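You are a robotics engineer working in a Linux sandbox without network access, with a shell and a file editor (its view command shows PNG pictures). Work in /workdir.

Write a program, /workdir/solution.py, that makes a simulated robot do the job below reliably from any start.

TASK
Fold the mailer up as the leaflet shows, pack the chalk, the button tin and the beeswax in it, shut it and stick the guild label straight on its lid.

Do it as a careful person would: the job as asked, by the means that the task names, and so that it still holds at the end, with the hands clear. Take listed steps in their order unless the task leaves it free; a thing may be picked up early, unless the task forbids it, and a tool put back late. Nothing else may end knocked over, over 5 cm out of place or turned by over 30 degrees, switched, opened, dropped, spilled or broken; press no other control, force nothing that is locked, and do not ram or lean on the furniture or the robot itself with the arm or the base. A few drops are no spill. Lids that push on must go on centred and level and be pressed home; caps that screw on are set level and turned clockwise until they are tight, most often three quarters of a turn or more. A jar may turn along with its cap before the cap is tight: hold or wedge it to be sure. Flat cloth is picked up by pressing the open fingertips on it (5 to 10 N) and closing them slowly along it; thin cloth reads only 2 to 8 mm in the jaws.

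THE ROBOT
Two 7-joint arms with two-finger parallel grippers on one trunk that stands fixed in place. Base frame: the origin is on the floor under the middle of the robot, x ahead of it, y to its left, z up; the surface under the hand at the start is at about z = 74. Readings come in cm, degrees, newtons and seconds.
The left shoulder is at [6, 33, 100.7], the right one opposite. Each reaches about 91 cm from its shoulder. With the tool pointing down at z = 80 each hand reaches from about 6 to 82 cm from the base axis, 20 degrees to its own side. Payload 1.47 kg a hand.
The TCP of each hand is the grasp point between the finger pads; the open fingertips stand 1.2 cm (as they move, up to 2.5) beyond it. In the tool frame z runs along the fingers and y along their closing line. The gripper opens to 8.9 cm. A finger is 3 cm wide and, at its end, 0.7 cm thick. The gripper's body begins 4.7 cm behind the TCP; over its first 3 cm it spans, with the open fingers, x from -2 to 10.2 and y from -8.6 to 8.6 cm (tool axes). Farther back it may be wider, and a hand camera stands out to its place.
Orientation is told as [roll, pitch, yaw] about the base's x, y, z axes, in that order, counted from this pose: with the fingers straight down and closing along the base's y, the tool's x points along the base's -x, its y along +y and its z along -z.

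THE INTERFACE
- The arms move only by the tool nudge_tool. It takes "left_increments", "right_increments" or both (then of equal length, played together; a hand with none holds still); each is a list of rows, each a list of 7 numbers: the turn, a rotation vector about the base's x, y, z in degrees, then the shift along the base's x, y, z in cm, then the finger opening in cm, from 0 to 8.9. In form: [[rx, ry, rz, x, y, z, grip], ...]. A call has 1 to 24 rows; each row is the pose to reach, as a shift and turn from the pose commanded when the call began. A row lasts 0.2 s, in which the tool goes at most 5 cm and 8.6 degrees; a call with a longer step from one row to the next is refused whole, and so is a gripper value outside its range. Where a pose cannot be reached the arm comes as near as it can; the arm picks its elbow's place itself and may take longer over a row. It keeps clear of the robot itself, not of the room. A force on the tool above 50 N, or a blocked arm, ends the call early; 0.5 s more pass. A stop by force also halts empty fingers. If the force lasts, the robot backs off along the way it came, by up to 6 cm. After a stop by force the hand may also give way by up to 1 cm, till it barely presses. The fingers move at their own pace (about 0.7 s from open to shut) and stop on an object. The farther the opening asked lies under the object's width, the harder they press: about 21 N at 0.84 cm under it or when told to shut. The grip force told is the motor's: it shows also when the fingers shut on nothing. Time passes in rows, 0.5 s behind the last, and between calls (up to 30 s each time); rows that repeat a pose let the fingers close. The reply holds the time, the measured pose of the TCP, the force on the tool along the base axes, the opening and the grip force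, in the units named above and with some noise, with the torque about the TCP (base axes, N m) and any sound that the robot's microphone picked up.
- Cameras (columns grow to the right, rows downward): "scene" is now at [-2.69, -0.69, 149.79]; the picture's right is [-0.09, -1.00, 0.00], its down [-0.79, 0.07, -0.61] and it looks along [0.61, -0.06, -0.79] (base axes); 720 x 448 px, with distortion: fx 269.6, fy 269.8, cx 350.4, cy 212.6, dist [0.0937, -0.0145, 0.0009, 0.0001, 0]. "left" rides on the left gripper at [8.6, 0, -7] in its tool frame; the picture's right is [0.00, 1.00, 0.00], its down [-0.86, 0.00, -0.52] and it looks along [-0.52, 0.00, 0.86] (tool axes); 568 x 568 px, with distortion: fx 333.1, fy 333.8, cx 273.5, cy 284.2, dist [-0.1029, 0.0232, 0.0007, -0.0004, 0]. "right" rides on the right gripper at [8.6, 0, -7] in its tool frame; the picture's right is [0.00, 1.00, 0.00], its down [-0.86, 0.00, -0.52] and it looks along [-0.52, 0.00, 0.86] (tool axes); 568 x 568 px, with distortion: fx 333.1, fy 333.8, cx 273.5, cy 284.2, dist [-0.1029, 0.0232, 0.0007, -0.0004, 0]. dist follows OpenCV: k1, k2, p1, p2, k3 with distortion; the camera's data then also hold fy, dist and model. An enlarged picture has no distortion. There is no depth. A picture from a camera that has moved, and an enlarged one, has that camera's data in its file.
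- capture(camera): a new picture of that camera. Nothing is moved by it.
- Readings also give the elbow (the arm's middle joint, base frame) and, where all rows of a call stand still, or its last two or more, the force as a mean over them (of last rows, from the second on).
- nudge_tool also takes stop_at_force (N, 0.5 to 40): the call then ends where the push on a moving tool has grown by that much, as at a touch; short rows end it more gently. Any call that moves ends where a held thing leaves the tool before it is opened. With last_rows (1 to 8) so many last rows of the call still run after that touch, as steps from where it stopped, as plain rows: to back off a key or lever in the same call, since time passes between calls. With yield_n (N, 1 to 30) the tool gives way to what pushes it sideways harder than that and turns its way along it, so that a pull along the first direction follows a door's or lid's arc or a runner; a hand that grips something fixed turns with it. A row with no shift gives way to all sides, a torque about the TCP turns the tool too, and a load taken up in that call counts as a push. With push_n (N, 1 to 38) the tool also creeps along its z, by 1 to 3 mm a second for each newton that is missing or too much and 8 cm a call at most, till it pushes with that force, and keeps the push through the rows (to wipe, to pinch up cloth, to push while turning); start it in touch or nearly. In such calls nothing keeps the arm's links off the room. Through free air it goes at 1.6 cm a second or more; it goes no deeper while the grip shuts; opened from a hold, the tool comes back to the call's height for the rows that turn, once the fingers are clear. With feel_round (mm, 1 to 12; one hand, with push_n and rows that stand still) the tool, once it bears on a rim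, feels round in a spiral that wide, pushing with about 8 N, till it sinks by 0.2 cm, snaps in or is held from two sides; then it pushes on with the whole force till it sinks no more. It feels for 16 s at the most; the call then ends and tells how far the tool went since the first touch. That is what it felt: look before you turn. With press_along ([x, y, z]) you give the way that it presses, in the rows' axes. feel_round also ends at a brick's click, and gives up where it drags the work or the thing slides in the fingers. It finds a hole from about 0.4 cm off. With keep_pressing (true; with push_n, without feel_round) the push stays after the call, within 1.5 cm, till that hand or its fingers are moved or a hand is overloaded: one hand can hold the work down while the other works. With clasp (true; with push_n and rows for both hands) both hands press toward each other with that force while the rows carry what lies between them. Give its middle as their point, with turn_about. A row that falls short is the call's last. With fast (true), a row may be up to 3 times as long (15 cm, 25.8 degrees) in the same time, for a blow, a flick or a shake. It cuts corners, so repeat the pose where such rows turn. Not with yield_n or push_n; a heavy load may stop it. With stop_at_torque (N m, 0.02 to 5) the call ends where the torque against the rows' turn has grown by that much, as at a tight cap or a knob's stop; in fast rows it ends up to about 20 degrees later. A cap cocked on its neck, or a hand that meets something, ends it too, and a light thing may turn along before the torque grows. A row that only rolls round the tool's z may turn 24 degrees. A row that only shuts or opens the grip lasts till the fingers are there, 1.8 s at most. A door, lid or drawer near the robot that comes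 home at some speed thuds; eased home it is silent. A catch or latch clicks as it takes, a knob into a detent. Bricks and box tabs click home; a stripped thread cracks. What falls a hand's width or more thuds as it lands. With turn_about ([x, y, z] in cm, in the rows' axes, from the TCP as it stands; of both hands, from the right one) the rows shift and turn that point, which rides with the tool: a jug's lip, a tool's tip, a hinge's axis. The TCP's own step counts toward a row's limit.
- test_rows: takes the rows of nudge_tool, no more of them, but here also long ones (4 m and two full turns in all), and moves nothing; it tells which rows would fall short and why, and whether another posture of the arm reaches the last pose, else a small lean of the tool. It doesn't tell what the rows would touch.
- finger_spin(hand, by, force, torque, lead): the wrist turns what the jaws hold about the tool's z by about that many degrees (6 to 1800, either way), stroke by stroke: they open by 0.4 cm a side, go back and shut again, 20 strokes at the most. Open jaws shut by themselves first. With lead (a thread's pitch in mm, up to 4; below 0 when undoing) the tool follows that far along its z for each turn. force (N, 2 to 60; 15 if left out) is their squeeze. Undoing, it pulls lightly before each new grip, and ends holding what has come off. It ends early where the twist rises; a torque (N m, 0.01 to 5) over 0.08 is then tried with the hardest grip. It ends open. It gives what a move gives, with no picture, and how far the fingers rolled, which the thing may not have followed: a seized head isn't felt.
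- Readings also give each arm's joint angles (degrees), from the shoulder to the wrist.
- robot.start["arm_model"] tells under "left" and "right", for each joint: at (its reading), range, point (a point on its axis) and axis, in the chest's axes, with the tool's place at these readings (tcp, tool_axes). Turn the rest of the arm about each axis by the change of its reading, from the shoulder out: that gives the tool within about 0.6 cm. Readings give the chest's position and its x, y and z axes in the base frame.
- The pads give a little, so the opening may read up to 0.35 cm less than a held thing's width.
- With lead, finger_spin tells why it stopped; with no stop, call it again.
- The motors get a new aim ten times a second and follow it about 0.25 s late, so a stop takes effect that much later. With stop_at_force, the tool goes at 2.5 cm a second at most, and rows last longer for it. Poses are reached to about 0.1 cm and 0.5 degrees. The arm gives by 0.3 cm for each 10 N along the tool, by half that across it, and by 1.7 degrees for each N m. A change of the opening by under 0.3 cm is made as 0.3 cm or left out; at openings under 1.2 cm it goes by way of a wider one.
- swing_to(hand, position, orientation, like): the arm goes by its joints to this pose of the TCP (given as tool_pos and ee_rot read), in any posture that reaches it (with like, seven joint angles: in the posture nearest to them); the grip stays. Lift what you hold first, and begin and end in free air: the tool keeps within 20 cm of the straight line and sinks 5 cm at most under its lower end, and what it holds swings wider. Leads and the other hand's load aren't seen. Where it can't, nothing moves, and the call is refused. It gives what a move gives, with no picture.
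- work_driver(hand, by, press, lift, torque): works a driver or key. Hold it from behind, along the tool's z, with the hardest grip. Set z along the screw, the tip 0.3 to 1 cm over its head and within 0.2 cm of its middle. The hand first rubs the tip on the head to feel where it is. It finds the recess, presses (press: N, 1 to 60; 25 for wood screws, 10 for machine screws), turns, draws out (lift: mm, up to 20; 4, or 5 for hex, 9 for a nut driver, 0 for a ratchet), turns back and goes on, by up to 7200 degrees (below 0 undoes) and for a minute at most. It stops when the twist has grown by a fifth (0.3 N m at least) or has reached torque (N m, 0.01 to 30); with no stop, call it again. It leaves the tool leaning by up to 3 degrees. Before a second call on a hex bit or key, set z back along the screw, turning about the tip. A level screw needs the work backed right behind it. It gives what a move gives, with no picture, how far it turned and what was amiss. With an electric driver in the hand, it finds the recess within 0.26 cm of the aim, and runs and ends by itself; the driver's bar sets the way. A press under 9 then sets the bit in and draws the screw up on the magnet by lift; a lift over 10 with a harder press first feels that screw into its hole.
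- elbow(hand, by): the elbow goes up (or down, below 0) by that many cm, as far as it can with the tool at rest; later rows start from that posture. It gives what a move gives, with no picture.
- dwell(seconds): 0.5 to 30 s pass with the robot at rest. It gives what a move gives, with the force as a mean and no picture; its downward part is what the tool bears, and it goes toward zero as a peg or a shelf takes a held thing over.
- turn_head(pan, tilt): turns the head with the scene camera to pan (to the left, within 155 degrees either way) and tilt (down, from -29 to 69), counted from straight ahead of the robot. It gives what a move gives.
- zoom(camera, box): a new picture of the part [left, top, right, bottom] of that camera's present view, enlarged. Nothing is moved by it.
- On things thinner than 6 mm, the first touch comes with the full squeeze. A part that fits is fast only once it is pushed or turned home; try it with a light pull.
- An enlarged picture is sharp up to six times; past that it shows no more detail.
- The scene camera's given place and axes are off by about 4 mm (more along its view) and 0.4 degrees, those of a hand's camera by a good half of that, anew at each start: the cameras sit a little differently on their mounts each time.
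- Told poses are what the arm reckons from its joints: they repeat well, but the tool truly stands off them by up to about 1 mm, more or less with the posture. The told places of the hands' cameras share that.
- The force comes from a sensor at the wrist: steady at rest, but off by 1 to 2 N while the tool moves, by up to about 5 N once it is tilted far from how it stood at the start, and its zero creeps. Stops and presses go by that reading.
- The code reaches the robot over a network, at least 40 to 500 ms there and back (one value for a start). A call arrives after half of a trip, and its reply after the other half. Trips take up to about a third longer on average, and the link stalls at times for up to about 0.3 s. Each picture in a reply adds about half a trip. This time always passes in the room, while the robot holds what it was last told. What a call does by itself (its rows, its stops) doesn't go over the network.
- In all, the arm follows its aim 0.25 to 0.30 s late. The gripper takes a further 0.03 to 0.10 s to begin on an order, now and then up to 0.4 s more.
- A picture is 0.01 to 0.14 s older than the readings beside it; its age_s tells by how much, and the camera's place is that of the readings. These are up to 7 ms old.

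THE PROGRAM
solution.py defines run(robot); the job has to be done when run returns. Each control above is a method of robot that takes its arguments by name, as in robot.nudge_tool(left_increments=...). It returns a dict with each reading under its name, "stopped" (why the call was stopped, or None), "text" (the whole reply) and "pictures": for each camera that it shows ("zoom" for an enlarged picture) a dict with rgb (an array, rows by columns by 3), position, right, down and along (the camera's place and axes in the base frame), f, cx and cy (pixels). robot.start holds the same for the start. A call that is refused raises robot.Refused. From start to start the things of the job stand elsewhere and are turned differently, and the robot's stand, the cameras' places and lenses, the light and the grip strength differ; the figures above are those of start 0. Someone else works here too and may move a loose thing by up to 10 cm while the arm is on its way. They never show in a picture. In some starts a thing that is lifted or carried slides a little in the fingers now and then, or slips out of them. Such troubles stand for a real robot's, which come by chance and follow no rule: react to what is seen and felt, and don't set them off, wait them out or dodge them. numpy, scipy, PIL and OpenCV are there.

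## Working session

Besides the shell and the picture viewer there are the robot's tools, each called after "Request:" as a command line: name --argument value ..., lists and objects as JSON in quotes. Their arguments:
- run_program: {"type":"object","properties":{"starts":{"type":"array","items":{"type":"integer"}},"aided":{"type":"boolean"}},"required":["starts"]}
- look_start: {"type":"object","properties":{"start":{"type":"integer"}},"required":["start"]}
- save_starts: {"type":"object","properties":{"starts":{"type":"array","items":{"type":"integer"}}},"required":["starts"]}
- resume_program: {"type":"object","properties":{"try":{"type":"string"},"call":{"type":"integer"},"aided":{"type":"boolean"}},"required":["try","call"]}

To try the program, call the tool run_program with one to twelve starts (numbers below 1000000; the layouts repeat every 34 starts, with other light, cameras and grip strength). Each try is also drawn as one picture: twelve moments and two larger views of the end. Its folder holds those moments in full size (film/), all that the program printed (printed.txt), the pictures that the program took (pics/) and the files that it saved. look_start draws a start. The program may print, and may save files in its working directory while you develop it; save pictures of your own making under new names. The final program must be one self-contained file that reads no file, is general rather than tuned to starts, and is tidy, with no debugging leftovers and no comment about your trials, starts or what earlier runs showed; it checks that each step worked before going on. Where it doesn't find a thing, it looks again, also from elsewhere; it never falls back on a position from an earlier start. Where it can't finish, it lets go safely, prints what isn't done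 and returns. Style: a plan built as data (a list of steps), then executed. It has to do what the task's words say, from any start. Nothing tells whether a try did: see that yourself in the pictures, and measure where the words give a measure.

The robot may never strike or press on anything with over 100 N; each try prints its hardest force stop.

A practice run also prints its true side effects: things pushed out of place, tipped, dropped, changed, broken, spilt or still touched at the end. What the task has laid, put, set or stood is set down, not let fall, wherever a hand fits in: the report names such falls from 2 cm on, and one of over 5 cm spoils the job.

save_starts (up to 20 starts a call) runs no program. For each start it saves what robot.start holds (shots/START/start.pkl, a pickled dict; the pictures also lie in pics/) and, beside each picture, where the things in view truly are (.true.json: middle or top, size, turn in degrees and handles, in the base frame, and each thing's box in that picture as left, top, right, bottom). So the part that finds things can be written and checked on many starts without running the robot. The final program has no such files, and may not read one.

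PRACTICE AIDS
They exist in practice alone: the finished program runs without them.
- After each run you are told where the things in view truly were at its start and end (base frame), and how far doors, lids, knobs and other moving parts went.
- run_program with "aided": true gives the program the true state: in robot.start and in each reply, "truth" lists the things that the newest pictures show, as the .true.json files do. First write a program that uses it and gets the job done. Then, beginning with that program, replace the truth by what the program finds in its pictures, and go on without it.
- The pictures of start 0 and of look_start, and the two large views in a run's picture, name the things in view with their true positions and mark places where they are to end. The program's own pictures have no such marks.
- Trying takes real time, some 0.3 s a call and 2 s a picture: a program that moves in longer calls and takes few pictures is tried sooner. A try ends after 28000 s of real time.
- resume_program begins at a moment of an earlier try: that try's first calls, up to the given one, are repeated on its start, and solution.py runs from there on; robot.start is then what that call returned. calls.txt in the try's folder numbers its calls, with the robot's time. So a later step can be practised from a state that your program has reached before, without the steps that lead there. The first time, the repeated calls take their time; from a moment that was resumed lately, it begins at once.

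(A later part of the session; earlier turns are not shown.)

```bash
cd /workdir && cat src/a_base.py src/b_arm.py
```

```text
"""Fold a card mailer, pack three things in it, shut it and stick a label on its lid.

Lengths are in cm, angles in degrees, forces in N. Places on the mailer are given in its own
frame: u to its right, v toward its lid and z up from the table.
"""
import itertools
from collections import namedtuple

import cv2
import numpy as np
from scipy import ndimage
from scipy.spatial.transform import Rotation

TABLE = 74.0
CARD = 0.28
OPEN = 8.9


class Failed(Exception):
    """A step did not have its effect."""


class Slipped(Failed):
    """What a hand carried has left it."""


# ---------------------------------------------------------------- geometry

def vec(*values):
    return np.array(values, float)


def norm(v):
    return float(np.linalg.norm(v))


def unit(v):
    return np.asarray(v, float) / norm(v)


def cs(angle):
    return np.cos(np.radians(angle)), np.sin(np.radians(angle))


def wrap(angle, period=360):
    return (angle + period / 2) % period - period / 2


def heading(v):
    return float(np.degrees(np.arctan2(v[1], v[0])))


def about(axis, angle):
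    return Rotation.from_rotvec(unit(axis) * angle, degrees=True).as_matrix()


def rx(angle):
    return about((1, 0, 0), angle)


def ry(angle):
    return about((0, 1, 0), angle)


def rz(angle):
    return about((0, 0, 1), angle)


def rotvec(rotation):
    return Rotation.from_matrix(rotation).as_rotvec(degrees=True)


DOWN = np.diag([-1.0, 1.0, -1.0])


def down(yaw):
    """The tool's axes with the fingers straight down."""
    return rz(yaw) @ DOWN


class Place:
    """A level frame on the table: its middle and the heading of its u axis."""

    def __init__(self, middle, yaw):
        self.origin = vec(middle[0], middle[1], TABLE)
        self.yaw = float(yaw)
        self.axes = rz(yaw)

    def __call__(self, u, v, z=0.0):
        return self.origin + self.axes @ vec(u, v, z)

    def world(self, points):
        return np.asarray(points, float) @ self.axes.T + self.origin

    def local(self, points):
        return (np.asarray(points, float) - self.origin) @ self.axes


Pose = namedtuple('Pose', 'position rotation opening')


def finger_reach(opening):
    """How far the fingertips stand beyond the TCP; the fingers swing on 5.5 cm links."""
    return np.sqrt(5.5 ** 2 - (opening / 2 - 0.9) ** 2) - 2.976


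def tips_at(point, rotation, opening):
    """The pose that puts the middle between the fingertips at a point."""
    return Pose(np.asarray(point, float) - rotation[:, 2] * finger_reach(opening), rotation, opening)


def between(a, b, share):
    turn = Rotation.from_rotvec(rotvec(b.rotation @ a.rotation.T) * share, degrees=True)
    return Pose(a.position + (b.position - a.position) * share, turn.as_matrix() @ a.rotation,
                a.opening + (b.opening - a.opening) * share)


# ---------------------------------------------------------------- the arms

class Linkage:
    """The joints of one arm, to choose postures and to tell what it reaches."""

    def __init__(self, model, chest):
        self.rest = vec(*model['at'])
        self.low, self.high = np.array(model['range'], float).T
        self.points = np.array(model['point']) + chest
        self.axes = np.array([unit(axis) for axis in model['axis']])
        self.tcp = vec(*model['tcp']) + chest
        self.tool = Rotation.from_matrix(np.array(model['tool_axes']).T).as_matrix()
        self.shoulder = self.points[0]

    def forward(self, joints):
        """The TCP, the tool's axes, and each joint's point and axis."""
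        turns = Rotation.from_rotvec(self.axes * (joints - self.rest)[:, None], degrees=True)
        rotation, shift, points, axes = np.eye(3), np.zeros(3), [], []
        for point, axis, turn in zip(self.points, self.axes, turns.as_matrix()):
            points.append(rotation @ point + shift)
            axes.append(rotation @ axis)
            shift = shift + rotation @ (point - turn @ point)
            rotation = rotation @ turn
        return rotation @ self.tcp + shift, rotation @ self.tool, np.array(points), np.array(axes)

    def solve(self, pose, seed, free=(0, 1, 2, 3, 4, 5, 6)):
        """Joint angles for a pose, found from a seed; None if it is out of reach."""
        joints, free = vec(*seed), list(free)
        for _ in range(70):
            tcp, tool, points, axes = self.forward(joints)
            error = np.r_[(pose.position - tcp) / 30, np.radians(rotvec(pose.rotation @ tool.T))]
            if norm(error) < 2e-3:
                return joints
            jacobian = np.vstack([np.cross(axes, tcp - points).T / 30, axes.T])[:, free]
            damping = (1e-3 + 0.05 * error @ error) * np.eye(6)
            step = np.degrees(jacobian.T @ np.linalg.solve(jacobian @ jacobian.T + damping, error))
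            joints[free] += step * min(1, 20 / np.abs(step).max())
            joints[:6] = np.clip(joints[:6], self.low[:6], self.high[:6])
            joints[6] = wrap(joints[6])
        return None

    def margins(self, joints):
        return np.minimum(joints - self.low, self.high - joints)

    def upright(self, pose):
        """The posture for a pose with the elbow straight above the arm's line."""
        return self.solve(pose, (25, 0, 0, 110, 0, 70, -90), free=(0, 1, 3, 4, 5, 6))

    def postures(self, pose):
        """(cost, joints) for a pose: best far from the joints' ends and with a high elbow."""
        shoulders = ((0, 0, 0), (30, 10, 20), (-20, 10, 40), (30, 10, -30), (50, 20, 10),
                     (10, 30, -70), (-10, 30, 70))
        wrists = ((0, 60), (0, -50), (100, 60), (-100, 60))
        found = []
        for shoulder, wrist in itertools.product(shoulders, wrists):
            joints = self.solve(pose, (*shoulder, 125, *wrist, 0))
            if joints is not None:
                cost = (np.maximum(0, 35 - self.margins(joints)).sum()
                        + 1.5 * max(0, 40 - abs(joints[5])) - 1.5 * self.forward(joints)[2][3, 2]
                        + 0.15 * abs(joints[4]) + 0.1 * abs(joints[2]))
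                found.append((cost, joints))
        return sorted(found, key=lambda entry: entry[0])

    def route(self, start, goal):
        """Nine postures from one to the other, with the tool kept from sinking between them."""
        floor = min(self.forward(joints)[0][2] for joints in (start, goal)) - 1
        way = []
        for share in np.linspace(0, 1, 9):
            joints = start + (goal - start) * share
            for _ in range(20):
                tcp, _, points, axes = self.forward(joints)
                if tcp[2] >= floor:
                    break
                joints = joints + 3 * unit(np.cross(axes, tcp - points)[:, 2] * (0, 1, 0, 1, 0, 0, 0))
            way.append(joints)
        return way

    def swings_true(self, start, goal):
        """Whether one swing between two postures keeps the tool near the straight line."""
        path = np.array([self.forward(start + (goal - start) * t)[0] for t in np.linspace(0, 1, 13)])
        line = path[-1] - path[0]
        along = np.clip((path - path[0]) @ line / max(line @ line, 1e-6), 0, 1)
        aside = np.linalg.norm(path - path[0] - along[:, None] * line, axis=1).max()
        return aside < 17 and path[:, 2].min() > min(path[0, 2], path[-1, 2]) - 4


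class Hand:
    """One arm with its gripper.

    A stance is a pose by the mailer, the same for either hand: (a, v, z, lean_a, lean_v, spin,
    opening). The fingertips are at a, v, z, with a counted outward on the hand's own side; the
    gripper's body leans outward and toward the lid; at spin 0 its camera is on the robot's side,
    at 90 on the inner side. Values left out at the end stay as they are.
    """

    def __init__(self, rig, name):
        self.rig, self.name = rig, name
        self.side = -1 if name == 'left' else 1
        self.linkage = Linkage(rig.reply['arm_model'][name], vec(*rig.reply['chest position']))
        self.aim = self.measured()._replace(opening=min(self.width, OPEN))
        self.laden = False

    def reading(self, key):
        return np.array(self.rig.reply[f'{self.name}_{key}'], float)

    @property
    def width(self):
        return float(self.reading('width'))

    @property
    def force(self):
        return self.reading('ft_force')

    @property
    def joints(self):
        return self.reading('joint angles')

    def measured(self):
        turn = Rotation.from_euler('xyz', self.reading('ee_rot'), degrees=True).as_matrix()
        return Pose(self.reading('tool_pos'), turn @ DOWN, self.width)

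    def tips(self):
        pose = self.measured()
        return pose.position + pose.rotation[:, 2] * finger_reach(self.aim.opening)

    def lag(self):
        """How far, and by what angle, the hand stands off its aim."""
        pose = self.measured()
        return norm(pose.position - self.aim.position), norm(rotvec(pose.rotation @ self.aim.rotation.T))

    def resync(self):
        self.aim = self.measured()._replace(opening=self.aim.opening)

    def pose_of(self, stance):
        a, v, z, lean_a, lean_v, spin, opening = stance
        box = self.rig.box
        rotation = box.axes @ rx(-lean_v) @ ry(self.side * lean_a) @ down(90 - self.side * spin)
        return tips_at(box(self.side * a, v, z), rotation, opening)

    def stance(self):
        box, (position, rotation, opening) = self.rig.box, self.aim
        u, v, z = box.local(position + rotation[:, 2] * finger_reach(opening))
        x, y, w = Rotation.from_matrix(box.axes.T @ rotation @ DOWN).as_euler('XYZ', degrees=True)
        return vec(self.side * u, v, z, self.side * y, -x, (self.side * (90 - w) + 60) % 360 - 60, opening)

    def go(self, *stances, **options):
        return self.rig.go({self: stances}, **options)

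    def move(self, *poses, **options):
        return self.rig.move({self: poses}, **options)

    def shift(self, offset, **options):
        return self.move(self.aim._replace(position=self.aim.position + offset), **options)

    def grip(self, opening):
        self.aim = self.aim._replace(opening=opening)
        return self.move(self.aim)

    def press(self, force):
        """Bear down, and keep doing so until this hand is moved."""
        self.move(*[self.aim] * 6, push_n=force, keep_pressing=True, press_along=[0, 0, -1])

    def swing(self, pose, joints):
        orientation = Rotation.from_matrix(pose.rotation @ DOWN).as_euler('xyz', degrees=True)
        reply = self.rig.call('swing_to', hand=self.name, position=pose.position.tolist(),
                              orientation=orientation.tolist(), like=joints.tolist())
        self.aim = pose._replace(opening=self.aim.opening)
        if reply['stopped']:
            self.resync()
            raise (Slipped if 'held thing' in reply['stopped'] else Failed)(reply['stopped'])

    def travel(self, pose):
        """Go through free air to a pose, with the elbow up."""
        joints = self.linkage.upright(pose)
        if joints is None:
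            raise Failed(f'the {self.name} arm does not reach its place')
        self.fly(pose, joints)
        if pose.opening != self.aim.opening:
            self.grip(pose.opening)

    def picture(self):
        return Picture(self.rig.call('capture', camera=self.name)['pictures'][self.name])

    def straighten(self):
        """Bring the elbow back up if it has drifted; the tool must be in free air."""
        joints = self.linkage.upright(self.aim)
        if joints is not None and np.abs(joints - self.joints)[:3].max() > 30:
            self.fly(self.aim, joints)

    def fly(self, pose, joints):
        """Go through free air to a pose in a given posture, in as few swings as will do."""
        way, reached = self.linkage.route(self.joints, joints), 0
        while reached < 8:
            for goal in range(8, reached, -1):
                if goal == reached + 1 or self.linkage.swings_true(way[reached], way[goal]):
                    stop = pose if goal == 8 else Pose(*self.linkage.forward(way[goal])[:2], 0)
                    try:
                        self.swing(stop, way[goal])
                        break
                    except self.rig.robot.Refused:
                        continue
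            else:
                raise Failed(f'the {self.name} arm finds no way to its place')
            reached = goal


class Rig:
    """The robot: it plays moves of one or both hands and takes pictures."""

    def __init__(self, robot):
        self.robot, self.reply = robot, robot.start
        self.left, self.right = Hand(self, 'left'), Hand(self, 'right')
        self.box = None
        self.clicks = 0
        self.head = None
        self.head_error = np.zeros(3)

    def call(self, control, **arguments):
        reply = getattr(self.robot, control)(**arguments)
        if 'left_tool_pos' in reply:
            self.reply = reply
        self.clicks += sum('heard' in line and 'click' in line for line in reply['text'].splitlines())
        return reply

    def dwell(self, seconds):
        self.call('dwell', seconds=seconds)

    def go(self, ways, step=4.0, turn=8.0, **options):
        """Take each hand through its stances; the hands' n-th stances are reached together."""
        now = {hand: hand.stance() for hand in ways}
        poses = {hand: [] for hand in ways}
        for index in range(max(map(len, ways.values()))):
            given = {hand: way[min(index, len(way) - 1)] for hand, way in ways.items()}
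            goal = {hand: np.r_[stance, now[hand][len(stance):]] for hand, stance in given.items()}
            rows = max(self.rows(norm((goal[hand] - now[hand])[:3]) / step,
                                 norm((goal[hand] - now[hand])[3:6]) / turn) for hand in ways)
            for hand in ways:
                poses[hand] += map(hand.pose_of, np.linspace(now[hand], goal[hand], rows + 1)[1:])
            now = goal
        return self.move(poses, step=4.9, turn=8.5, **options)

    def move(self, ways, step=4.0, turn=8.0, **options):
        """Take each hand through its poses in straight lines. True if a touch ended it."""
        now = {hand: hand.aim for hand in ways}
        poses = {hand: [] for hand in ways}
        for index in range(max(map(len, ways.values()))):
            goal = {hand: way[min(index, len(way) - 1)] for hand, way in ways.items()}
            rows = max(self.rows(norm(goal[hand].position - now[hand].position) / step,
                                 norm(rotvec(goal[hand].rotation @ now[hand].rotation.T)) / turn)
                       for hand in ways)
            for hand in ways:
                poses[hand] += [between(now[hand], goal[hand], (row + 1) / rows) for row in range(rows)]
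            now = goal
        total = min(map(len, poses.values()))
        for first in range(0, total, 24):
            stopped = self.play({hand: poses[hand][first:first + 24] for hand in ways}, options)
            if not stopped:
                continue
            if 'changed by as much' in stopped:
                return True
            if 'held thing' not in stopped:
                raise Failed(stopped)
            if any(hand.laden for hand in ways):
                raise Slipped(stopped)
            done = min(first + int(stopped.split('row ')[1].split()[0]), total - 1)
            return self.move({hand: poses[hand][done:] for hand in ways}, step, turn, **options)
        return False

    @staticmethod
    def rows(*needs):
        return max(1, int(np.ceil(max(needs) - 1e-3)))

    def play(self, poses, options):
        """One call of nudge_tool; gives the reason if it was stopped."""
        increments = {
            f'{hand.name}_increments': [
                [*rotvec(pose.rotation @ hand.aim.rotation.T).tolist(),
                 *(pose.position - hand.aim.position).tolist(), float(np.clip(pose.opening, 0, OPEN))]
                for pose in way] for hand, way in poses.items()}
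        reply = self.call('nudge_tool', **increments, **options)
        short = False
        for hand, way in poses.items():
            hand.aim = way[-1]
            shift, angle = hand.lag()
            short |= 'out of reach' in reply['text'] and (shift > 1 or angle > 6)
            adrift = norm(hand.force) < 3 and (shift > 0.18 or angle > 0.8)
            if reply['stopped'] or short or adrift or 'push_n' in options:
                hand.resync()
        return reply['stopped'] or ('a pose is out of reach' if short else None)

    def close_up(self, points, margin):
        """An enlarged picture from the head that holds some points, with a margin round them."""
        if self.head is None:
            self.call('turn_head', pan=0, tilt=52)
            self.head = Picture(self.call('capture', camera='scene')['pictures']['scene'])
        pixels = self.head.project([point + (x, y, 0) for point in np.reshape(points, (-1, 3))
                                    for x, y in oblong(2 * margin, 2 * margin)])
        size = np.array(self.head.rgb.shape[1::-1]) - 1
        box = np.r_[np.clip(pixels.min(0), 0, size - 20), np.clip(pixels.max(0), 20, size)]
        data = self.call('zoom', camera='scene', box=box.round().astype(int).tolist())['pictures']['zoom']
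        return Picture(data, self.head_error)
```

```bash
cd /workdir && cat src/c_pic.py
```

```text
# ---------------------------------------------------------------- the things

Panel = namedtuple('Panel', 'parent hinge axis outline')


def mailer_panels():
    """The panels of the flat mailer, each with the crease it turns on."""
    def across(*half):
        return [*half, *[(-u, v) for u, v in reversed(half)]]

    panels = {
        'base': Panel(None, (0, 0), (1, 0), across((9.32, -5.15), (9.32, 5.15))),
        'front': Panel(None, (0, -5.15), (-1, 0), across((9.1, -5.15), (9.1, -11.25))),
        'back': Panel(None, (0, 5.15), (1, 0), across((9.1, 5.15), (9.1, 11.25))),
        'lid': Panel('back', (0, 11.25), (1, 0), across((8.4, 11.25), (8.4, 21.21))),
        'tuck': Panel('lid', (0, 21.21), (1, 0), across((7.8, 21.21), (7.8, 25.2), (7.3, 26.2), (6.2, 26.7))),
    }
    ear = [(9, 5.5), (13.5, 5.5), (13.9, 5.9), (13.9, 9.55), (11.4, 11), (9, 11.1)]
    for name, side in (('left', -1), ('right', 1)):
        for part, parent, crease, outline in (
                ('front ear', 'front', 9, [(u, -v) for u, v in ear]),
                ('back ear', 'back', 9, ear),
                ('outer', None, 9.32, [(9.32, -5.3), (15.44, -5.3), (15.44, 5.3), (9.32, 5.3)]),
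                ('top', f'{name} outer', 15.44, [(15.44, -5.1), (16.11, -5.1), (16.11, 5.1), (15.44, 5.1)]),
                ('inner', f'{name} top', 16.11, [(16.11, -5), (22.06, -4.65), (22.06, 4.65), (16.11, 5)]),
                ('wing', 'lid', 8.2, [(8.2, 11.5), (10.5, 12), (12.3, 13.4), (13.5, 15.8), (13.5, 18.9),
                                      (8.2, 20.5)])):
            panels[f'{name} {part}'] = Panel(parent, (side * crease, 0), (0, -side),
                                             [(side * u, v) for u, v in outline])
    return panels


PANELS = mailer_panels()


def flat(outline, z=0.0):
    return np.array([(u, v, z) for u, v in outline])


def prism(outline, low, high):
    return np.vstack([flat(outline, low), flat(outline, high)])


def folded(angles):
    """The corners of each panel of the mailer, with its creases folded by some angles."""
    turns = {name: about((*PANELS[name].axis, 0), angle) for name, angle in angles.items()}
    solids = []
    for name, panel in PANELS.items():
        corners = prism(panel.outline, 0, CARD)
        while name:
            if name in turns:
                hinge = vec(*PANELS[name].hinge, CARD / 2)
                corners = (corners - hinge) @ turns[name].T + hinge
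            name = PANELS[name].parent
        solids.append(corners)
    return solids


def ring(radius, corners):
    return [tuple(radius * vec(*cs(360 * (k + 0.5) / corners))) for k in range(corners)]


def oblong(length, width):
    return [(u * length / 2, v * width / 2) for u, v in ((-1, -1), (1, -1), (1, 1), (-1, 1))]


Shape = namedtuple('Shape', 'outline low high yaws')

SHAPES = {
    'chalk': Shape(oblong(5.8, 3.8), 0, 1.7, range(0, 180, 15)),
    'button tin': Shape(ring(2.3, 24), 0, 1.7, [0]),
    'beeswax': Shape(ring(2.42, 6), 0, 1.7, range(0, 60, 15)),
    'label': Shape(oblong(8.5, 6), 7.57, 7.6, range(-160, -19, 5)),
}
ITEMS = ('button tin', 'beeswax', 'chalk')

# A finger's pad and its backing: half width, from and to where across, and how far behind the tip.
FINGER_PARTS = ((1.6, 0, 0.65, 0), (0.8, 0.65, 1.27, 0.85))


# ---------------------------------------------------------------- seeing

# Colours as (least hue, most hue, least saturation), with hues counted from that of the table.
COLOURS = {'wood': (-6, 3.5, 0.4), 'card': (-60, -10, 0.12), 'beeswax': (3.5, 20, 0.5),
           'chalk': (30, 130, 0.25), 'button tin': (140, 220, 0.15)}

# The plan view of the table, in cells of half a centimetre.
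CELL = 0.5
PLAN_X, PLAN_Y = np.arange(15, 100, CELL), np.arange(-65, 65, CELL)


class Picture:
    """A picture with the place of its camera."""

    def __init__(self, data, camera_error=0):
        self.rgb = np.ascontiguousarray(data['rgb'])
        self.eye = np.array(data['position'], float) - camera_error
        self.axes = np.array([data['right'], data['down'], data['along']], float)
        self.focus = vec(data['f'], data.get('fy', data['f']))
        self.centre = vec(data['cx'], data['cy'])
        self.distortion = data.get('dist', np.zeros(5))
        smooth = cv2.GaussianBlur(self.rgb.astype(np.float32) / 255, (0, 0), 0.8)
        hue, self.saturation, value = cv2.split(cv2.cvtColor(smooth, cv2.COLOR_RGB2HSV))
        table = (np.abs(hue - 33) < 12) & (self.saturation > 0.4) & (value > 0.4 * np.median(value))
        self.hue = hue - (np.median(hue[table]) if table.any() else 33)
        self.light = value / (np.median(value[table]) if table.any() else 0.6)

    def project(self, points):
        rays = (np.asarray(points, float) - self.eye) @ self.axes.T
        x, y = np.clip(np.moveaxis(rays[..., :2] / np.maximum(rays[..., 2:], 0.5), -1, 0), -2, 2)
        k1, k2, p1, p2, k3 = self.distortion
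        r2 = x * x + y * y
        radial = 1 + r2 * (k1 + r2 * (k2 + r2 * k3))
        bent = (x * radial + 2 * p1 * x * y + p2 * (r2 + 2 * x * x),
                y * radial + p1 * (r2 + 2 * y * y) + 2 * p2 * x * y)
        return np.stack(bent, -1) * self.focus + self.centre

    def scale(self, point):
        """Pixels to the centimetre at a point."""
        return self.focus[0] / ((point - self.eye) @ self.axes[2])

    def mask(self, colour):
        """The pixels of a colour; 'label' stands for white paper."""
        if colour == 'label':
            return (self.saturation < 0.3) & (self.light > 0.7) & ~self.mask('card')
        least, most, strength = COLOURS[colour]
        return ((self.hue - least) % 360 < most - least) & (self.saturation > strength) & (self.light > 0.12)

    def sample(self, image, points):
        pixels = self.project(points).astype(np.float32)
        return cv2.remap(image.astype(np.float32), pixels[..., 0], pixels[..., 1], cv2.INTER_LINEAR)

    def plan(self, image, height=0.0):
        """An image of this picture's size, seen from above as if it lay at some height."""
        return self.sample(image, np.stack(np.meshgrid(PLAN_X, PLAN_Y, TABLE + height, indexing='ij'), -1)[:, :, 0])

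    def silhouette(self, solids):
        image = np.zeros(self.rgb.shape[:2], np.uint8)
        for corners in solids:
            hull = cv2.convexHull((self.project(corners) * 16).round().astype(np.int32))
            cv2.fillConvexPoly(image, hull, 1, shift=4)
        return image

    def cover(self, score, solids):
        """The sum of a score over what some solids cover."""
        outline = self.silhouette(solids)
        return cv2.mean(score, outline)[0] * cv2.countNonZero(outline)

    def fit(self, score, solids_for, start, steps):
        """The values, near some start, whose solids cover most of a score in this picture."""
        best, score = vec(*start), score.astype(np.float32)
        most = self.cover(score, solids_for(best))
        for shrink in (1, 2, 4, 8, 16):
            gained = True
            while gained:
                gained = False
                for change in np.vstack([np.diag(steps), -np.diag(steps)]) / shrink:
                    while change.any() and (trial := self.cover(score, solids_for(best + change))) > most + 0.1:
                        best, most, gained = best + change, trial, True
        return best


def cells(points):
    """The plan's row and column of some points."""
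    return (np.asarray(points)[..., :2] - (PLAN_X[0], PLAN_Y[0])) / CELL


def search(plan, outlines, yaws, within=1):
    """The place where a plan best shows a figure with nothing round it, and how well (up to 1)."""
    half = int((max(np.linalg.norm(outline, axis=1).max() for outline in outlines) + 2) / CELL)
    best = (-np.inf, None)
    for yaw in yaws:
        figure = np.zeros((2 * half + 1,) * 2, np.uint8)
        for outline in outlines:
            corners = np.array(outline) @ rz(yaw)[:2, :2].T / CELL + half
            cv2.fillPoly(figure, [(corners[:, ::-1] * 16).round().astype(np.int32)], 1, shift=4)
        rim = cv2.dilate(figure, np.ones((7, 7), np.uint8)) - figure
        match = cv2.filter2D(plan, -1, figure / figure.sum() - rim / rim.sum(), borderType=cv2.BORDER_CONSTANT)
        row, column = np.unravel_index(np.argmax(match * within), match.shape)
        if match[row, column] > best[0]:
            best = (float(match[row, column]), Place((PLAN_X[row], PLAN_Y[column]), yaw))
    return best


def find_thing(picture, name, within=1):
    """Where a picture shows one of the items or the label; None if it does not."""
    shape, own = SHAPES[name], picture.mask(name)
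    plan = ndimage.grey_closing(picture.plan(own, shape.high), 4)
    quality, place = search(plan, [shape.outline], shape.yaws, within)
    if quality < 0.25:
        return None
    size = int(picture.scale(place(0, 0, shape.high)) * 0.6) | 1
    own = cv2.morphologyEx(own.astype(np.uint8), cv2.MORPH_CLOSE, np.ones((size, size), np.uint8)) > 0
    other = ~own if name == 'label' else (picture.mask('wood') | picture.mask('card')) & ~own
    solid = prism(shape.outline, shape.low, shape.high)
    x, y, yaw = picture.fit(own * 1.0 - other + 0.3 * ~(own | other),
                            lambda q: [Place(q[:2], q[2]).world(solid)],
                            (*place.origin[:2], place.yaw), (0.4, 0.4, 6 if len(shape.yaws) > 1 else 0))
    return Place((x, y), yaw)


def find_flat_mailer(picture):
    quality, place = search(picture.plan(picture.mask('card'), CARD),
                            [panel.outline for panel in PANELS.values()], range(-180, 180, 4))
    return fit_mailer(picture, place, {})[0] if quality > 0.5 else None


def joined(mask, region):
    """The parts of a mask that reach into a region."""
    parts, _ = ndimage.label(mask)
    return mask & np.isin(parts, np.unique(parts[region]))


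def fit_mailer(picture, place, angles, free=()):
    """The mailer's place and the angles of some creases, and by how many cm2 it then misfits."""
    card, wood = picture.mask('card'), picture.mask('wood')

    def solids(values):
        frame = Place(values[:2], values[2])
        return [frame.world(corners) for corners in folded({**angles, **dict(zip(free, values[3:]))})]

    best = picture.fit(card * 1.0 - wood, solids, (*place.origin[:2], place.yaw, *[angles[name] for name in free]),
                       (0.4, 0.4, 1.5, *[6] * len(free)))
    scale = picture.scale(place.origin)
    slack = np.ones((int(scale * 1.2) | 1,) * 2, np.uint8)
    outline = picture.silhouette(solids(best))
    stray = joined(card, outline > 0) & (cv2.dilate(outline, slack) == 0)
    missing = joined(wood, outline == 0) & (cv2.erode(outline, slack) > 0)
    misfit = (stray.sum() + missing.sum()) / scale ** 2
    return Place(best[:2], best[2]), dict(zip(free, best[3:])), misfit


def find_table_edge(picture):
    """The x of the table's front edge ahead of the robot: its top and its 3 cm deep front face."""
    xs, ys = np.arange(25, 55, 0.1), np.arange(-35, 35, 0.5)
    grid = np.stack(np.meshgrid(xs, ys, indexing='ij'), -1)
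    steps = []
    for height in (TABLE, TABLE - 3):
        light = picture.sample(np.log(picture.light + 0.05), np.dstack([grid, np.full(grid.shape[:2], height)]))
        steps.append(np.minimum(np.abs(ndimage.gaussian_filter1d(light, 1.5, axis=0, order=1)), 0.03).mean(1))
    return float(xs[np.argmax(steps[0] + steps[1])])


def finger_error(picture, hand):
    """By what level shift a picture misplaces a hand's fingertips."""
    position, rotation, opening = hand.measured()
    tips = position + rotation[:, 2] * finger_reach(opening)
    parts = [tips + prism([(x, side * (opening / 2 + 0.07 + y)) for x in (-half, half) for y in (inner, outer)],
                          -start, -2.5) @ rotation.T for side in (-1, 1) for half, inner, outer, start in FINGER_PARTS]

    def fingers(error):
        return [part + (*error, 0) for part in parts]

    # Summed over a figure, these tell how much lighter it gets across the figure's outline.
    coarse, fine = [100 * ndimage.gaussian_laplace(np.log(picture.light + 0.3), picture.scale(tips) * blur)
                    for blur in (0.2, 0.06)]
    guesses = itertools.product(np.arange(-1.5, 1.6, 0.25), repeat=2)
    error = max(guesses, key=lambda guess: picture.cover(coarse, fingers(guess)))
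    for edges in (coarse, fine):
        error = picture.fit(edges, fingers, error, (0.2, 0.2))
    return vec(*error, 0)
```

```bash
cd /workdir && cat src/d_table.py
```

```text
# ---------------------------------------------------------------- the table

# What the hands sweep while they fold, in the mailer's frame: on its right at the height of the
# label feeder, and all round at the height of the items.
FOLDING_ROOM = [(0, -8), (40, -8), (40, 2), (29.5, 2), (29.5, 14), (15, 15), (14, 28), (0, 28)]
FOLDING_FLOOR = [(-27, -14), (-29, 0), (-25, 12), (-15, 28), (15, 28), (25, 12), (29, 0), (27, -14)]

# A closed finger stands here in the corner between a side flap and an ear.
CORNER = vec(13.9 + 1.6 + 0.1, 5.3 + 0.65 + 0.1, 0)

# Pairs of such corners, by their sides along v: the two diagonals, and those behind the flaps.
DIAGONALS = ((-1, 1), (1, -1))
BEHIND = (1, 1)

# The camera, the knuckles and the wrist, in the tool's frame.
HAND_BULK = ((10, 0, -8), (0, -5, -5), (0, 5, -5), (0, 0, -20))


def covered(outlines):
    """The cells of the plan that lie in some outlines."""
    image = np.zeros((len(PLAN_X), len(PLAN_Y)), np.uint8)
    for outline in outlines:
        cv2.fillPoly(image, [cells(outline)[:, ::-1].round().astype(np.int32)], 1)
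    return image > 0


def distances(taken):
    return ndimage.distance_transform_edt(~taken) * CELL


def look_up(plan, points):
    return ndimage.map_coordinates(plan, np.moveaxis(cells(points), -1, 0), order=1, mode='nearest')


class Job:
    """The robot, and what it knows of the things on the table."""

    def __init__(self, robot):
        self.rig = Rig(robot)
        self.left, self.right = self.rig.left, self.rig.right
        self.edge = None
        self.room = None
        self.bench = None
        self.creases = {}
        self.loose = {}
        self.label_side = None

    @property
    def box(self):
        return self.rig.box

    def hands_aside(self):
        """Both hands go up and out of the head's view."""
        for hand in (self.left, self.right):
            aside = Pose(vec(34, -44 * hand.side, 105), down(-60 * hand.side), hand.aim.opening)
            if norm(hand.aim.position - aside.position) > 1:
                hand.shift((0, 0, max(0, TABLE + 14 - hand.tips()[2])))
                hand.travel(aside)

    def overview(self):
        return self.rig.close_up([vec(x, y, TABLE) for x in (32, 90) for y in (-60, 64)], 2)

    def views(self):
        """Pictures of the table: from the head, then enlarged, then from the hands."""
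        yield self.overview()
        for y in (35, 0, -35):
            yield self.rig.close_up(vec(60, y, TABLE), 26)
        for hand, (x, y) in itertools.product((self.left, self.right), ((48, 34), (56, 12))):
            self.hands_aside()
            hand.travel(Pose(vec(x, -hand.side * y, 108), down(-15 * hand.side), OPEN))
            picture = hand.picture()
            self.hands_aside()
            yield picture

    def find(self, name, first=None):
        """Where the flat mailer, the label or an item is now."""
        on_table = np.outer((PLAN_X > self.edge) & (PLAN_X < self.edge + 48), np.abs(PLAN_Y) < 57)
        for picture in itertools.chain([first] if first else [], self.views()):
            place = find_flat_mailer(picture) if name == 'mailer' else find_thing(picture, name, on_table)
            if place:
                return place
        raise Failed(f'the {name} is not to be found')

    def survey(self):
        """Find the loose things, and how far each spot is from all that must not be pushed."""
        self.hands_aside()
        picture = self.overview()
        self.edge = find_table_edge(picture)
        self.rig.box = self.find('mailer', picture)
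        self.loose = {name: self.find(name, picture) for name in ITEMS}
        known = [self.box.world(corners) for corners in folded({})]
        known += [place.world(prism(ring(3.6, 12), 0, 2)) for place in self.loose.values()]
        bare = picture.mask('wood') | picture.mask('beeswax') | (picture.silhouette(known) > 0)
        taken = (picture.plan(bare) < 0.5) & (PLAN_X > self.edge + 2)[:, None]
        self.room = distances(ndimage.binary_opening(taken, np.ones((5, 5))))

    def look(self, *free, limit=8):
        """Find the mailer anew, with some creases' angles; it must have the shape it was given."""
        picture = self.rig.close_up(self.box.world(np.vstack(folded(self.creases))), 4)
        place, angles, misfit = fit_mailer(picture, self.box, self.creases, free)
        if misfit > limit:
            raise Failed('the mailer has not taken the shape it should have')
        self.rig.box = place
        self.creases.update(angles)


def calibrate(job):
    """Learn how the head's camera sits by looking at the robot's own fingertips."""
    hands = (job.left, job.right)
    job.hands_aside()
    for hand in hands:
        hand.travel(tips_at((52, -13 * hand.side, TABLE + 14), down(180), 7))
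    job.rig.move({hand: [tips_at((52, -13 * hand.side, TABLE + 4), down(180), 7)] for hand in hands})
    picture = job.rig.close_up([hand.tips() for hand in hands], 8)
    errors = [finger_error(picture, hand) for hand in hands]
    if norm(errors[0] - errors[1]) > 0.8:
        raise Failed('the head does not see the fingertips clearly')
    job.rig.head_error = job.rig.head_error + np.mean(errors, 0)


# ---------------------------------------------------------------- moving the items

# Across which of its widths an item can be taken: the heading of the jaws' line, and that width.
WIDTHS = {'button tin': [(yaw, 4.6) for yaw in range(0, 360, 15)],
          'beeswax': [(yaw, 4.2) for yaw in range(30, 360, 60)],
          'chalk': [(90, 3.8), (270, 3.8), (0, 5.8), (180, 5.8)]}


class Grasp(namedtuple('Grasp', 'yaw width lean offset spin')):
    """A hold on an item: the jaws close along u of a place, and the tool points toward its v."""

    def pose(self, place, opening, height=0.0, tilt=0.0):
        """The tool with the item at a place, raised by a height and tilted along the jaws' line."""
        item = place.axes @ ry(tilt)
        grip = vec(0, self.offset, max(0.85, 1.6 * cs(self.lean)[1] + 0.3))
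        return tips_at(place(0, 0, height) + item @ grip, item @ rx(self.lean) @ down(90 + self.spin), opening)


def moving_grasps(name):
    """Holds with the camera on the far side, which reach farthest."""
    return [Grasp(yaw, width, lean, 0, 180) for yaw, width in WIDTHS[name] for lean in (8, 18, 28, 36)]


def packing_grasps(name):
    """Holds with the camera on the near side, which fit in front of the open lid."""
    if name == 'chalk':
        return [Grasp(yaw, width, 8, -1.4, 0) for yaw, width in WIDTHS[name][:2]]
    return [Grasp(yaw, width, 20, 0, 0) for yaw, width in WIDTHS[name]]


def choose_grasp(job, name, grasps):
    """The best of some holds that the left arm reaches clear of other things, or None."""
    item, linkage = job.loose[name], job.left.linkage
    others = [place.origin for other, place in job.loose.items() if other != name]
    found = []
    for grasp in grasps:
        place = Place(item.origin, item.yaw + grasp.yaw)
        outward = (place.yaw + 190 - heading(item.origin - linkage.shoulder)) % 360 - 100
        if not (outward < 100 if grasp.spin else 0 < outward < 220):
            continue
        postures = [linkage.upright(grasp.pose(place, 7, height)) for height in (0, 12)]
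        if any(joints is None or linkage.margins(joints).min() < 12 for joints in postures):
            continue
        fingers = place.world([(side * (grasp.width / 2 + 2), grasp.offset + v, 0) for side in (-1, 1) for v in (-1.3, 1.3)])
        position, rotation, _ = grasp.pose(place, 7)
        bulk = position + np.array(HAND_BULK) @ rotation.T
        gap = min(*[norm(finger - other) - 3 for finger in fingers for other in others],
                  look_up(job.room, fingers).min() - 1, look_up(job.room, bulk).min() - 1.5)
        nearness = 17 + job.bench.local(bulk)[:, 0].max()
        if gap > 0 and (grasp.spin or nearness < 0):
            found.append((abs(outward - (0 if grasp.spin else 45)) / 30 + grasp.lean / 20 + grasp.width
                          + 4 * max(0, 1.5 - gap) + max(0, 75 - postures[1][3]) / 5
                          + bool(job.creases) * max(0, nearness), grasp))
    return min(found)[1] if found else None


def pick_up(job, name, grasps):
    """Look at an item from just above it, then take it. Gives the hold and its place."""
    hand = job.left
    for _ in range(4):
        grasp = choose_grasp(job, name, grasps)
        if grasp is None:
            return None
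        guess = job.loose[name]
        place = Place(guess.origin, guess.yaw + grasp.yaw)
        wide = min(grasp.width + 2.4, OPEN)
        hand.travel(grasp.pose(place, wide, 12))
        hand.move(grasp.pose(place, wide, 6))
        seen = find_thing(hand.picture(), name, distances(covered([guess.world(flat(ring(1, 6)))])) < 12)
        if seen is None:
            job.hands_aside()
            job.loose[name] = job.find(name)
            continue
        symmetry = {'button tin': 1e-6, 'beeswax': 60, 'chalk': 180}[name]
        seen = job.loose[name] = Place(seen.origin, guess.yaw + wrap(seen.yaw - guess.yaw, symmetry))
        if norm(seen.origin - guess.origin) < 1.5 and abs(seen.yaw - guess.yaw) < 20:
            place = Place(seen.origin, seen.yaw + grasp.yaw)
            hand.move(grasp.pose(place, wide, 2.6))
            if not hand.move(grasp.pose(place, wide), step=0.5, stop_at_force=8):
                hand.move(grasp.pose(place, grasp.width + 0.3), *[grasp.pose(place, grasp.width - 0.8)] * 4)
                if abs(hand.width - grasp.width) < 0.7 and hand.reading('grasp_force') > 5:
                    hand.laden = True
                    return grasp, place
                hand.grip(wide)
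        hand.move(grasp.pose(place, wide, 12))
    raise Failed(f'the {name} could not be taken')


def carry(hand, grasp, *stops):
    """Carry an item through (place, height, tilt) stops, turning it the way the wrist can."""
    def unwound(place):
        least = heading(place.origin - hand.linkage.shoulder) - 100 - grasp.spin
        return (place.yaw - least) % 360 + least

    poses = [grasp.pose(stops[0][0], grasp.width - 0.8, *stops[0][1:])]
    for ends in zip(stops, stops[1:]):
        values = [(*place.origin[:2], unwound(place), height, tilt) for place, height, tilt in ends]
        poses += [grasp.pose(Place(q[:2], q[2]), grasp.width - 0.8, *q[3:]) for q in np.linspace(*values, 4)[1:]]
    hand.move(*poses)


def set_down(hand, grasp, place, height=0.0, tilt=0.0, gap=2.0):
    held = grasp.width - 0.8
    hand.move(grasp.pose(place, held, height + 0.6, tilt), step=1.5)
    if hand.width < grasp.width - 0.6:
        raise Slipped('the item has left the fingers')
    hand.laden = False
    hand.move(grasp.pose(place, held, height, tilt), step=0.3)
    hand.move(*[grasp.pose(place, grasp.width + gap, height, tilt)] * 3)
    hand.move(grasp.pose(place, grasp.width + gap, height + 2.5, tilt), step=1)


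def put_aside(job, name, needed):
    """Move an item to the nearest free spot, well within reach, outside a needed part of the plan."""
    hand, x, y = job.left, PLAN_X[:, None], PLAN_Y[None, :]
    taken = pick_up(job, name, moving_grasps(name))
    if taken is None:
        raise Failed(f'the {name} is out of reach')
    grasp, place = taken

    def away_from(point):
        return np.hypot(x - point[0], y - point[1])

    reach = away_from(hand.linkage.shoulder)
    wants = [5.5 - distances(needed), 10 - job.room, job.edge + 5 - x, y - 49,
             job.bench.origin[1] + 28 + (y - 33) / 6 - y, reach - 63 - grasp.lean / 5, 2 * grasp.lean - 6 - reach,
             *[9 - away_from(job.loose[other].origin) for other in job.loose.keys() - {name}]]
    cost = away_from(place.origin) + 30 * sum(np.maximum(0, want) for want in wants)
    row, column = np.unravel_index(np.argmin(cost), cost.shape)
    middle = vec(PLAN_X[row], PLAN_Y[column])
    spot = Place(middle, heading(middle - hand.linkage.shoulder[:2]) - (45 if grasp.width < 5 else 135))
    carry(hand, grasp, (place, 2.6, 0), (spot, 2.6, 0))
    set_down(hand, grasp, spot)
    hand.move(grasp.pose(spot, hand.aim.opening, 12))
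    job.loose[name] = Place(middle, spot.yaw - grasp.yaw)


def clear_away(job, needed, awkward):
    """Put aside the items that lie in a part of the plan, and those awkward to pack; True if any did."""
    near = {name: look_up(distances(needed), [place.origin])[0] for name, place in job.loose.items()}
    badly_placed = [name for name in sorted(near, key=lambda name: -job.loose[name].origin[0])
                    if near[name] < 4 or awkward and choose_grasp(job, name, packing_grasps(name)) is None]
    for name in badly_placed:
        put_aside(job, name, needed)
    return bool(badly_placed)


# ---------------------------------------------------------------- bringing the flat mailer

def choose_bench(job):
    """Where to fold: lid away from the robot, front wall over the table's edge, clear of the feeder."""
    x = np.clip(46, job.edge + 6, job.edge + 8.25)
    benches = [Place((x, y), -90) for y in range(2, 13)]
    sweeps = [covered([bench.world(flat(FOLDING_ROOM))]) for bench in benches]
    return benches[int(np.argmax([min(job.room[sweep].min(), 2.5) for sweep in sweeps]))]


def corner_fingers(place, corners):
    """The left and the right finger's points in two corners of the flat mailer."""
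    points = place.world(CORNER * np.c_[(-1, 1), corners, (0, 0)])
    return points[np.argsort(-points[:, 1])]


def plan_slide(job):
    """The cheapest way to just behind the bench, as strokes: corners to hold, and places on the way."""
    end = job.bench(0, 3)
    xs, ys = end[0] + np.arange(-10, 30, 2), end[1] + np.arange(-30, 21, 2)
    yaws = job.bench.yaw + np.arange(0, 360, 6)
    grid = np.stack(np.meshgrid(xs, ys, TABLE, indexing='ij'), -1)
    rim = np.vstack([np.linspace(a, b, 3) for panel in PANELS.values()
                     for a, b in zip(panel.outline, np.roll(panel.outline, 1, 0))])
    rim = np.c_[rim, np.zeros(len(rim))]

    def over(value):
        return np.maximum(0, value) ** 2

    cost = np.empty((2, len(yaws), len(xs), len(ys)))
    for index, yaw in enumerate(yaws):
        turned = Place((0, 0), yaw)
        lying = (1 + 0.02 * np.linalg.norm(grid[:, :, 0] - end, axis=-1)
                 + 10 * over(2.5 - look_up(job.room, grid + rim @ turned.axes.T).min(-1))
                 + over(job.edge + 7 - grid[:, :, 0, 0] - turned(0, 7.7)[0]))
        for hold, corners in enumerate(DIAGONALS):
            offsets = corner_fingers(turned, corners) - turned.origin
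            fingers = grid + offsets
            reach = np.linalg.norm((fingers - [job.left.linkage.shoulder, job.right.linkage.shoulder])[..., :2], axis=-1)
            slant = abs(heading(offsets[0]) - 90)
            cost[hold, index] = lying + 0.05 * over(slant - 58) + 1e4 * (slant > 77) + (
                0.3 * over(reach - 69) + 1e3 * over(reach - 80) + 0.5 * over(job.edge + 2.5 - fingers[..., 0])
                + 8 * over(9.5 - look_up(job.room, fingers))).sum(-1)

    goal = (0, np.abs(xs - end[0]).argmin(), np.abs(ys - end[1]).argmin())
    to_go = np.full(cost.shape, np.inf)
    to_go[(slice(None), *goal)] = 0
    for _ in range(90):
        onward = ndimage.minimum_filter(to_go, (1, 3, 3, 3), mode=('nearest', 'wrap', 'nearest', 'nearest'))
        to_go = np.minimum(to_go, cost + np.minimum(onward, to_go[::-1] + 20))

    cell = (np.abs(wrap(yaws - job.box.yaw)).argmin(), np.abs(xs - job.box.origin[0]).argmin(),
            np.abs(ys - job.box.origin[1]).argmin())
    hold = int(to_go[(slice(None), *cell)].argmin())
    strokes = [(DIAGONALS[hold], [job.box])]
    while cell != goal:
        around = [((cell[0] + a) % len(yaws), cell[1] + b, cell[2] + c)
                  for a, b, c in itertools.product((0, -1, 1), repeat=3)
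                  if 0 <= cell[1] + b < len(xs) and 0 <= cell[2] + c < len(ys)]
        best = min(around[1:], key=lambda other: to_go[hold][other])
        if to_go[1 - hold][cell] + 20 < to_go[hold][best]:
            hold = 1 - hold
            strokes.append((DIAGONALS[hold], [strokes[-1][1][-1]]))
        else:
            cell = best
            strokes[-1][1].append(Place((xs[cell[1]], ys[cell[2]]), yaws[cell[0]]))
    if len(strokes[-1][1]) == 1:
        strokes[-1][1].append(Place(end, job.bench.yaw))
    return strokes


def slide_mailer(job, corners, places):
    """Stand a closed finger in each of two corners and take the mailer through some places.

    False if the mailer was no longer at the first of them.
    """
    hands = (job.left, job.right)
    middle_yaw = places[len(places) // 2].yaw

    def poses(place, outward=0.0, height=0.0):
        found = {}
        for hand, point in zip(hands, corner_fingers(place, corners)):
            point = point + place.axes @ (np.sign(place.local(point)) * (outward, outward, 0))
            away = (point - hand.linkage.shoulder) * (1, 1, 0)
            half_turns = np.round((-140 * hand.side - middle_yaw) / 180)
            rotation = (about(np.cross(away, (0, 0, 1)), np.clip((norm(away) + height / 2 - 68.5) * 2.2, 0, 30))
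                        @ down(place.yaw + 180 * half_turns))
            lowest = np.abs(rotation[2, :2]) @ (1.6, 0.65)
            bearing = np.interp(point[0] - job.edge, (1.5, 3), (0, 0.2))
            found[hand] = tips_at(point + (0, 0, lowest + height - bearing), rotation, 0)
        return found

    def go(*stops, **options):
        job.rig.move({hand: [stop[hand] for stop in stops] for hand in hands}, **options)

    for hand, pose in poses(places[0], 1.5, 13).items():
        hand.travel(pose)
    go(poses(places[0], 1.5, 3))
    job.look(limit=20)
    if norm(job.box.origin - places[0].origin) > 1 or abs(wrap(job.box.yaw - places[0].yaw)) > 4:
        return False
    go(poses(job.box, 1.5, 0.5))
    go(poses(job.box, 1.5), poses(job.box), step=0.5)
    go(*map(poses, places[1:]), step=2, turn=4)
    go(poses(places[-1], 0.8), poses(places[-1], 0.8, 13))
    job.rig.box = places[-1]
    return True


def bring_mailer(job):
    """Slide the flat mailer to the bench, after clearing the items out of its way.

    The last push leaves it at a known distance, by which the head's camera is set right once more.
    """
    for turn in range(12):
        job.survey()
        job.bench = choose_bench(job)
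        u, v, _ = job.bench.local(job.box.origin)
        if abs(u) < 2.2 and 1.5 < v < 6 and abs(wrap(job.box.yaw - job.bench.yaw)) < 8:
            job.bench = Place(job.bench(u, 0), job.bench.yaw)
            strokes = [(BEHIND, [job.box, job.bench])]
        else:
            strokes = plan_slide(job)
        needed = [job.bench.world(flat(FOLDING_FLOOR))]
        for corners, places in strokes:
            needed += [place.world(flat(panel.outline)) for place in places for panel in PANELS.values()]
            needed += [point + flat(ring(4.5, 8)) for place in places for point in corner_fingers(place, corners)]
        if clear_away(job, covered(needed), awkward=turn < 2):
            continue
        if slide_mailer(job, *strokes[0]) and strokes[0][0] == BEHIND:
            job.look()
            error = job.bench.local(job.box.origin)[1] - 0.22
            if abs(error) < 0.7 and abs(wrap(job.box.yaw - job.bench.yaw)) < 1.5:
                job.rig.head_error = job.rig.head_error + error * job.bench.axes[:, 1]
                return job.look()
    raise Failed('the mailer could not be brought to the front of the table')
```

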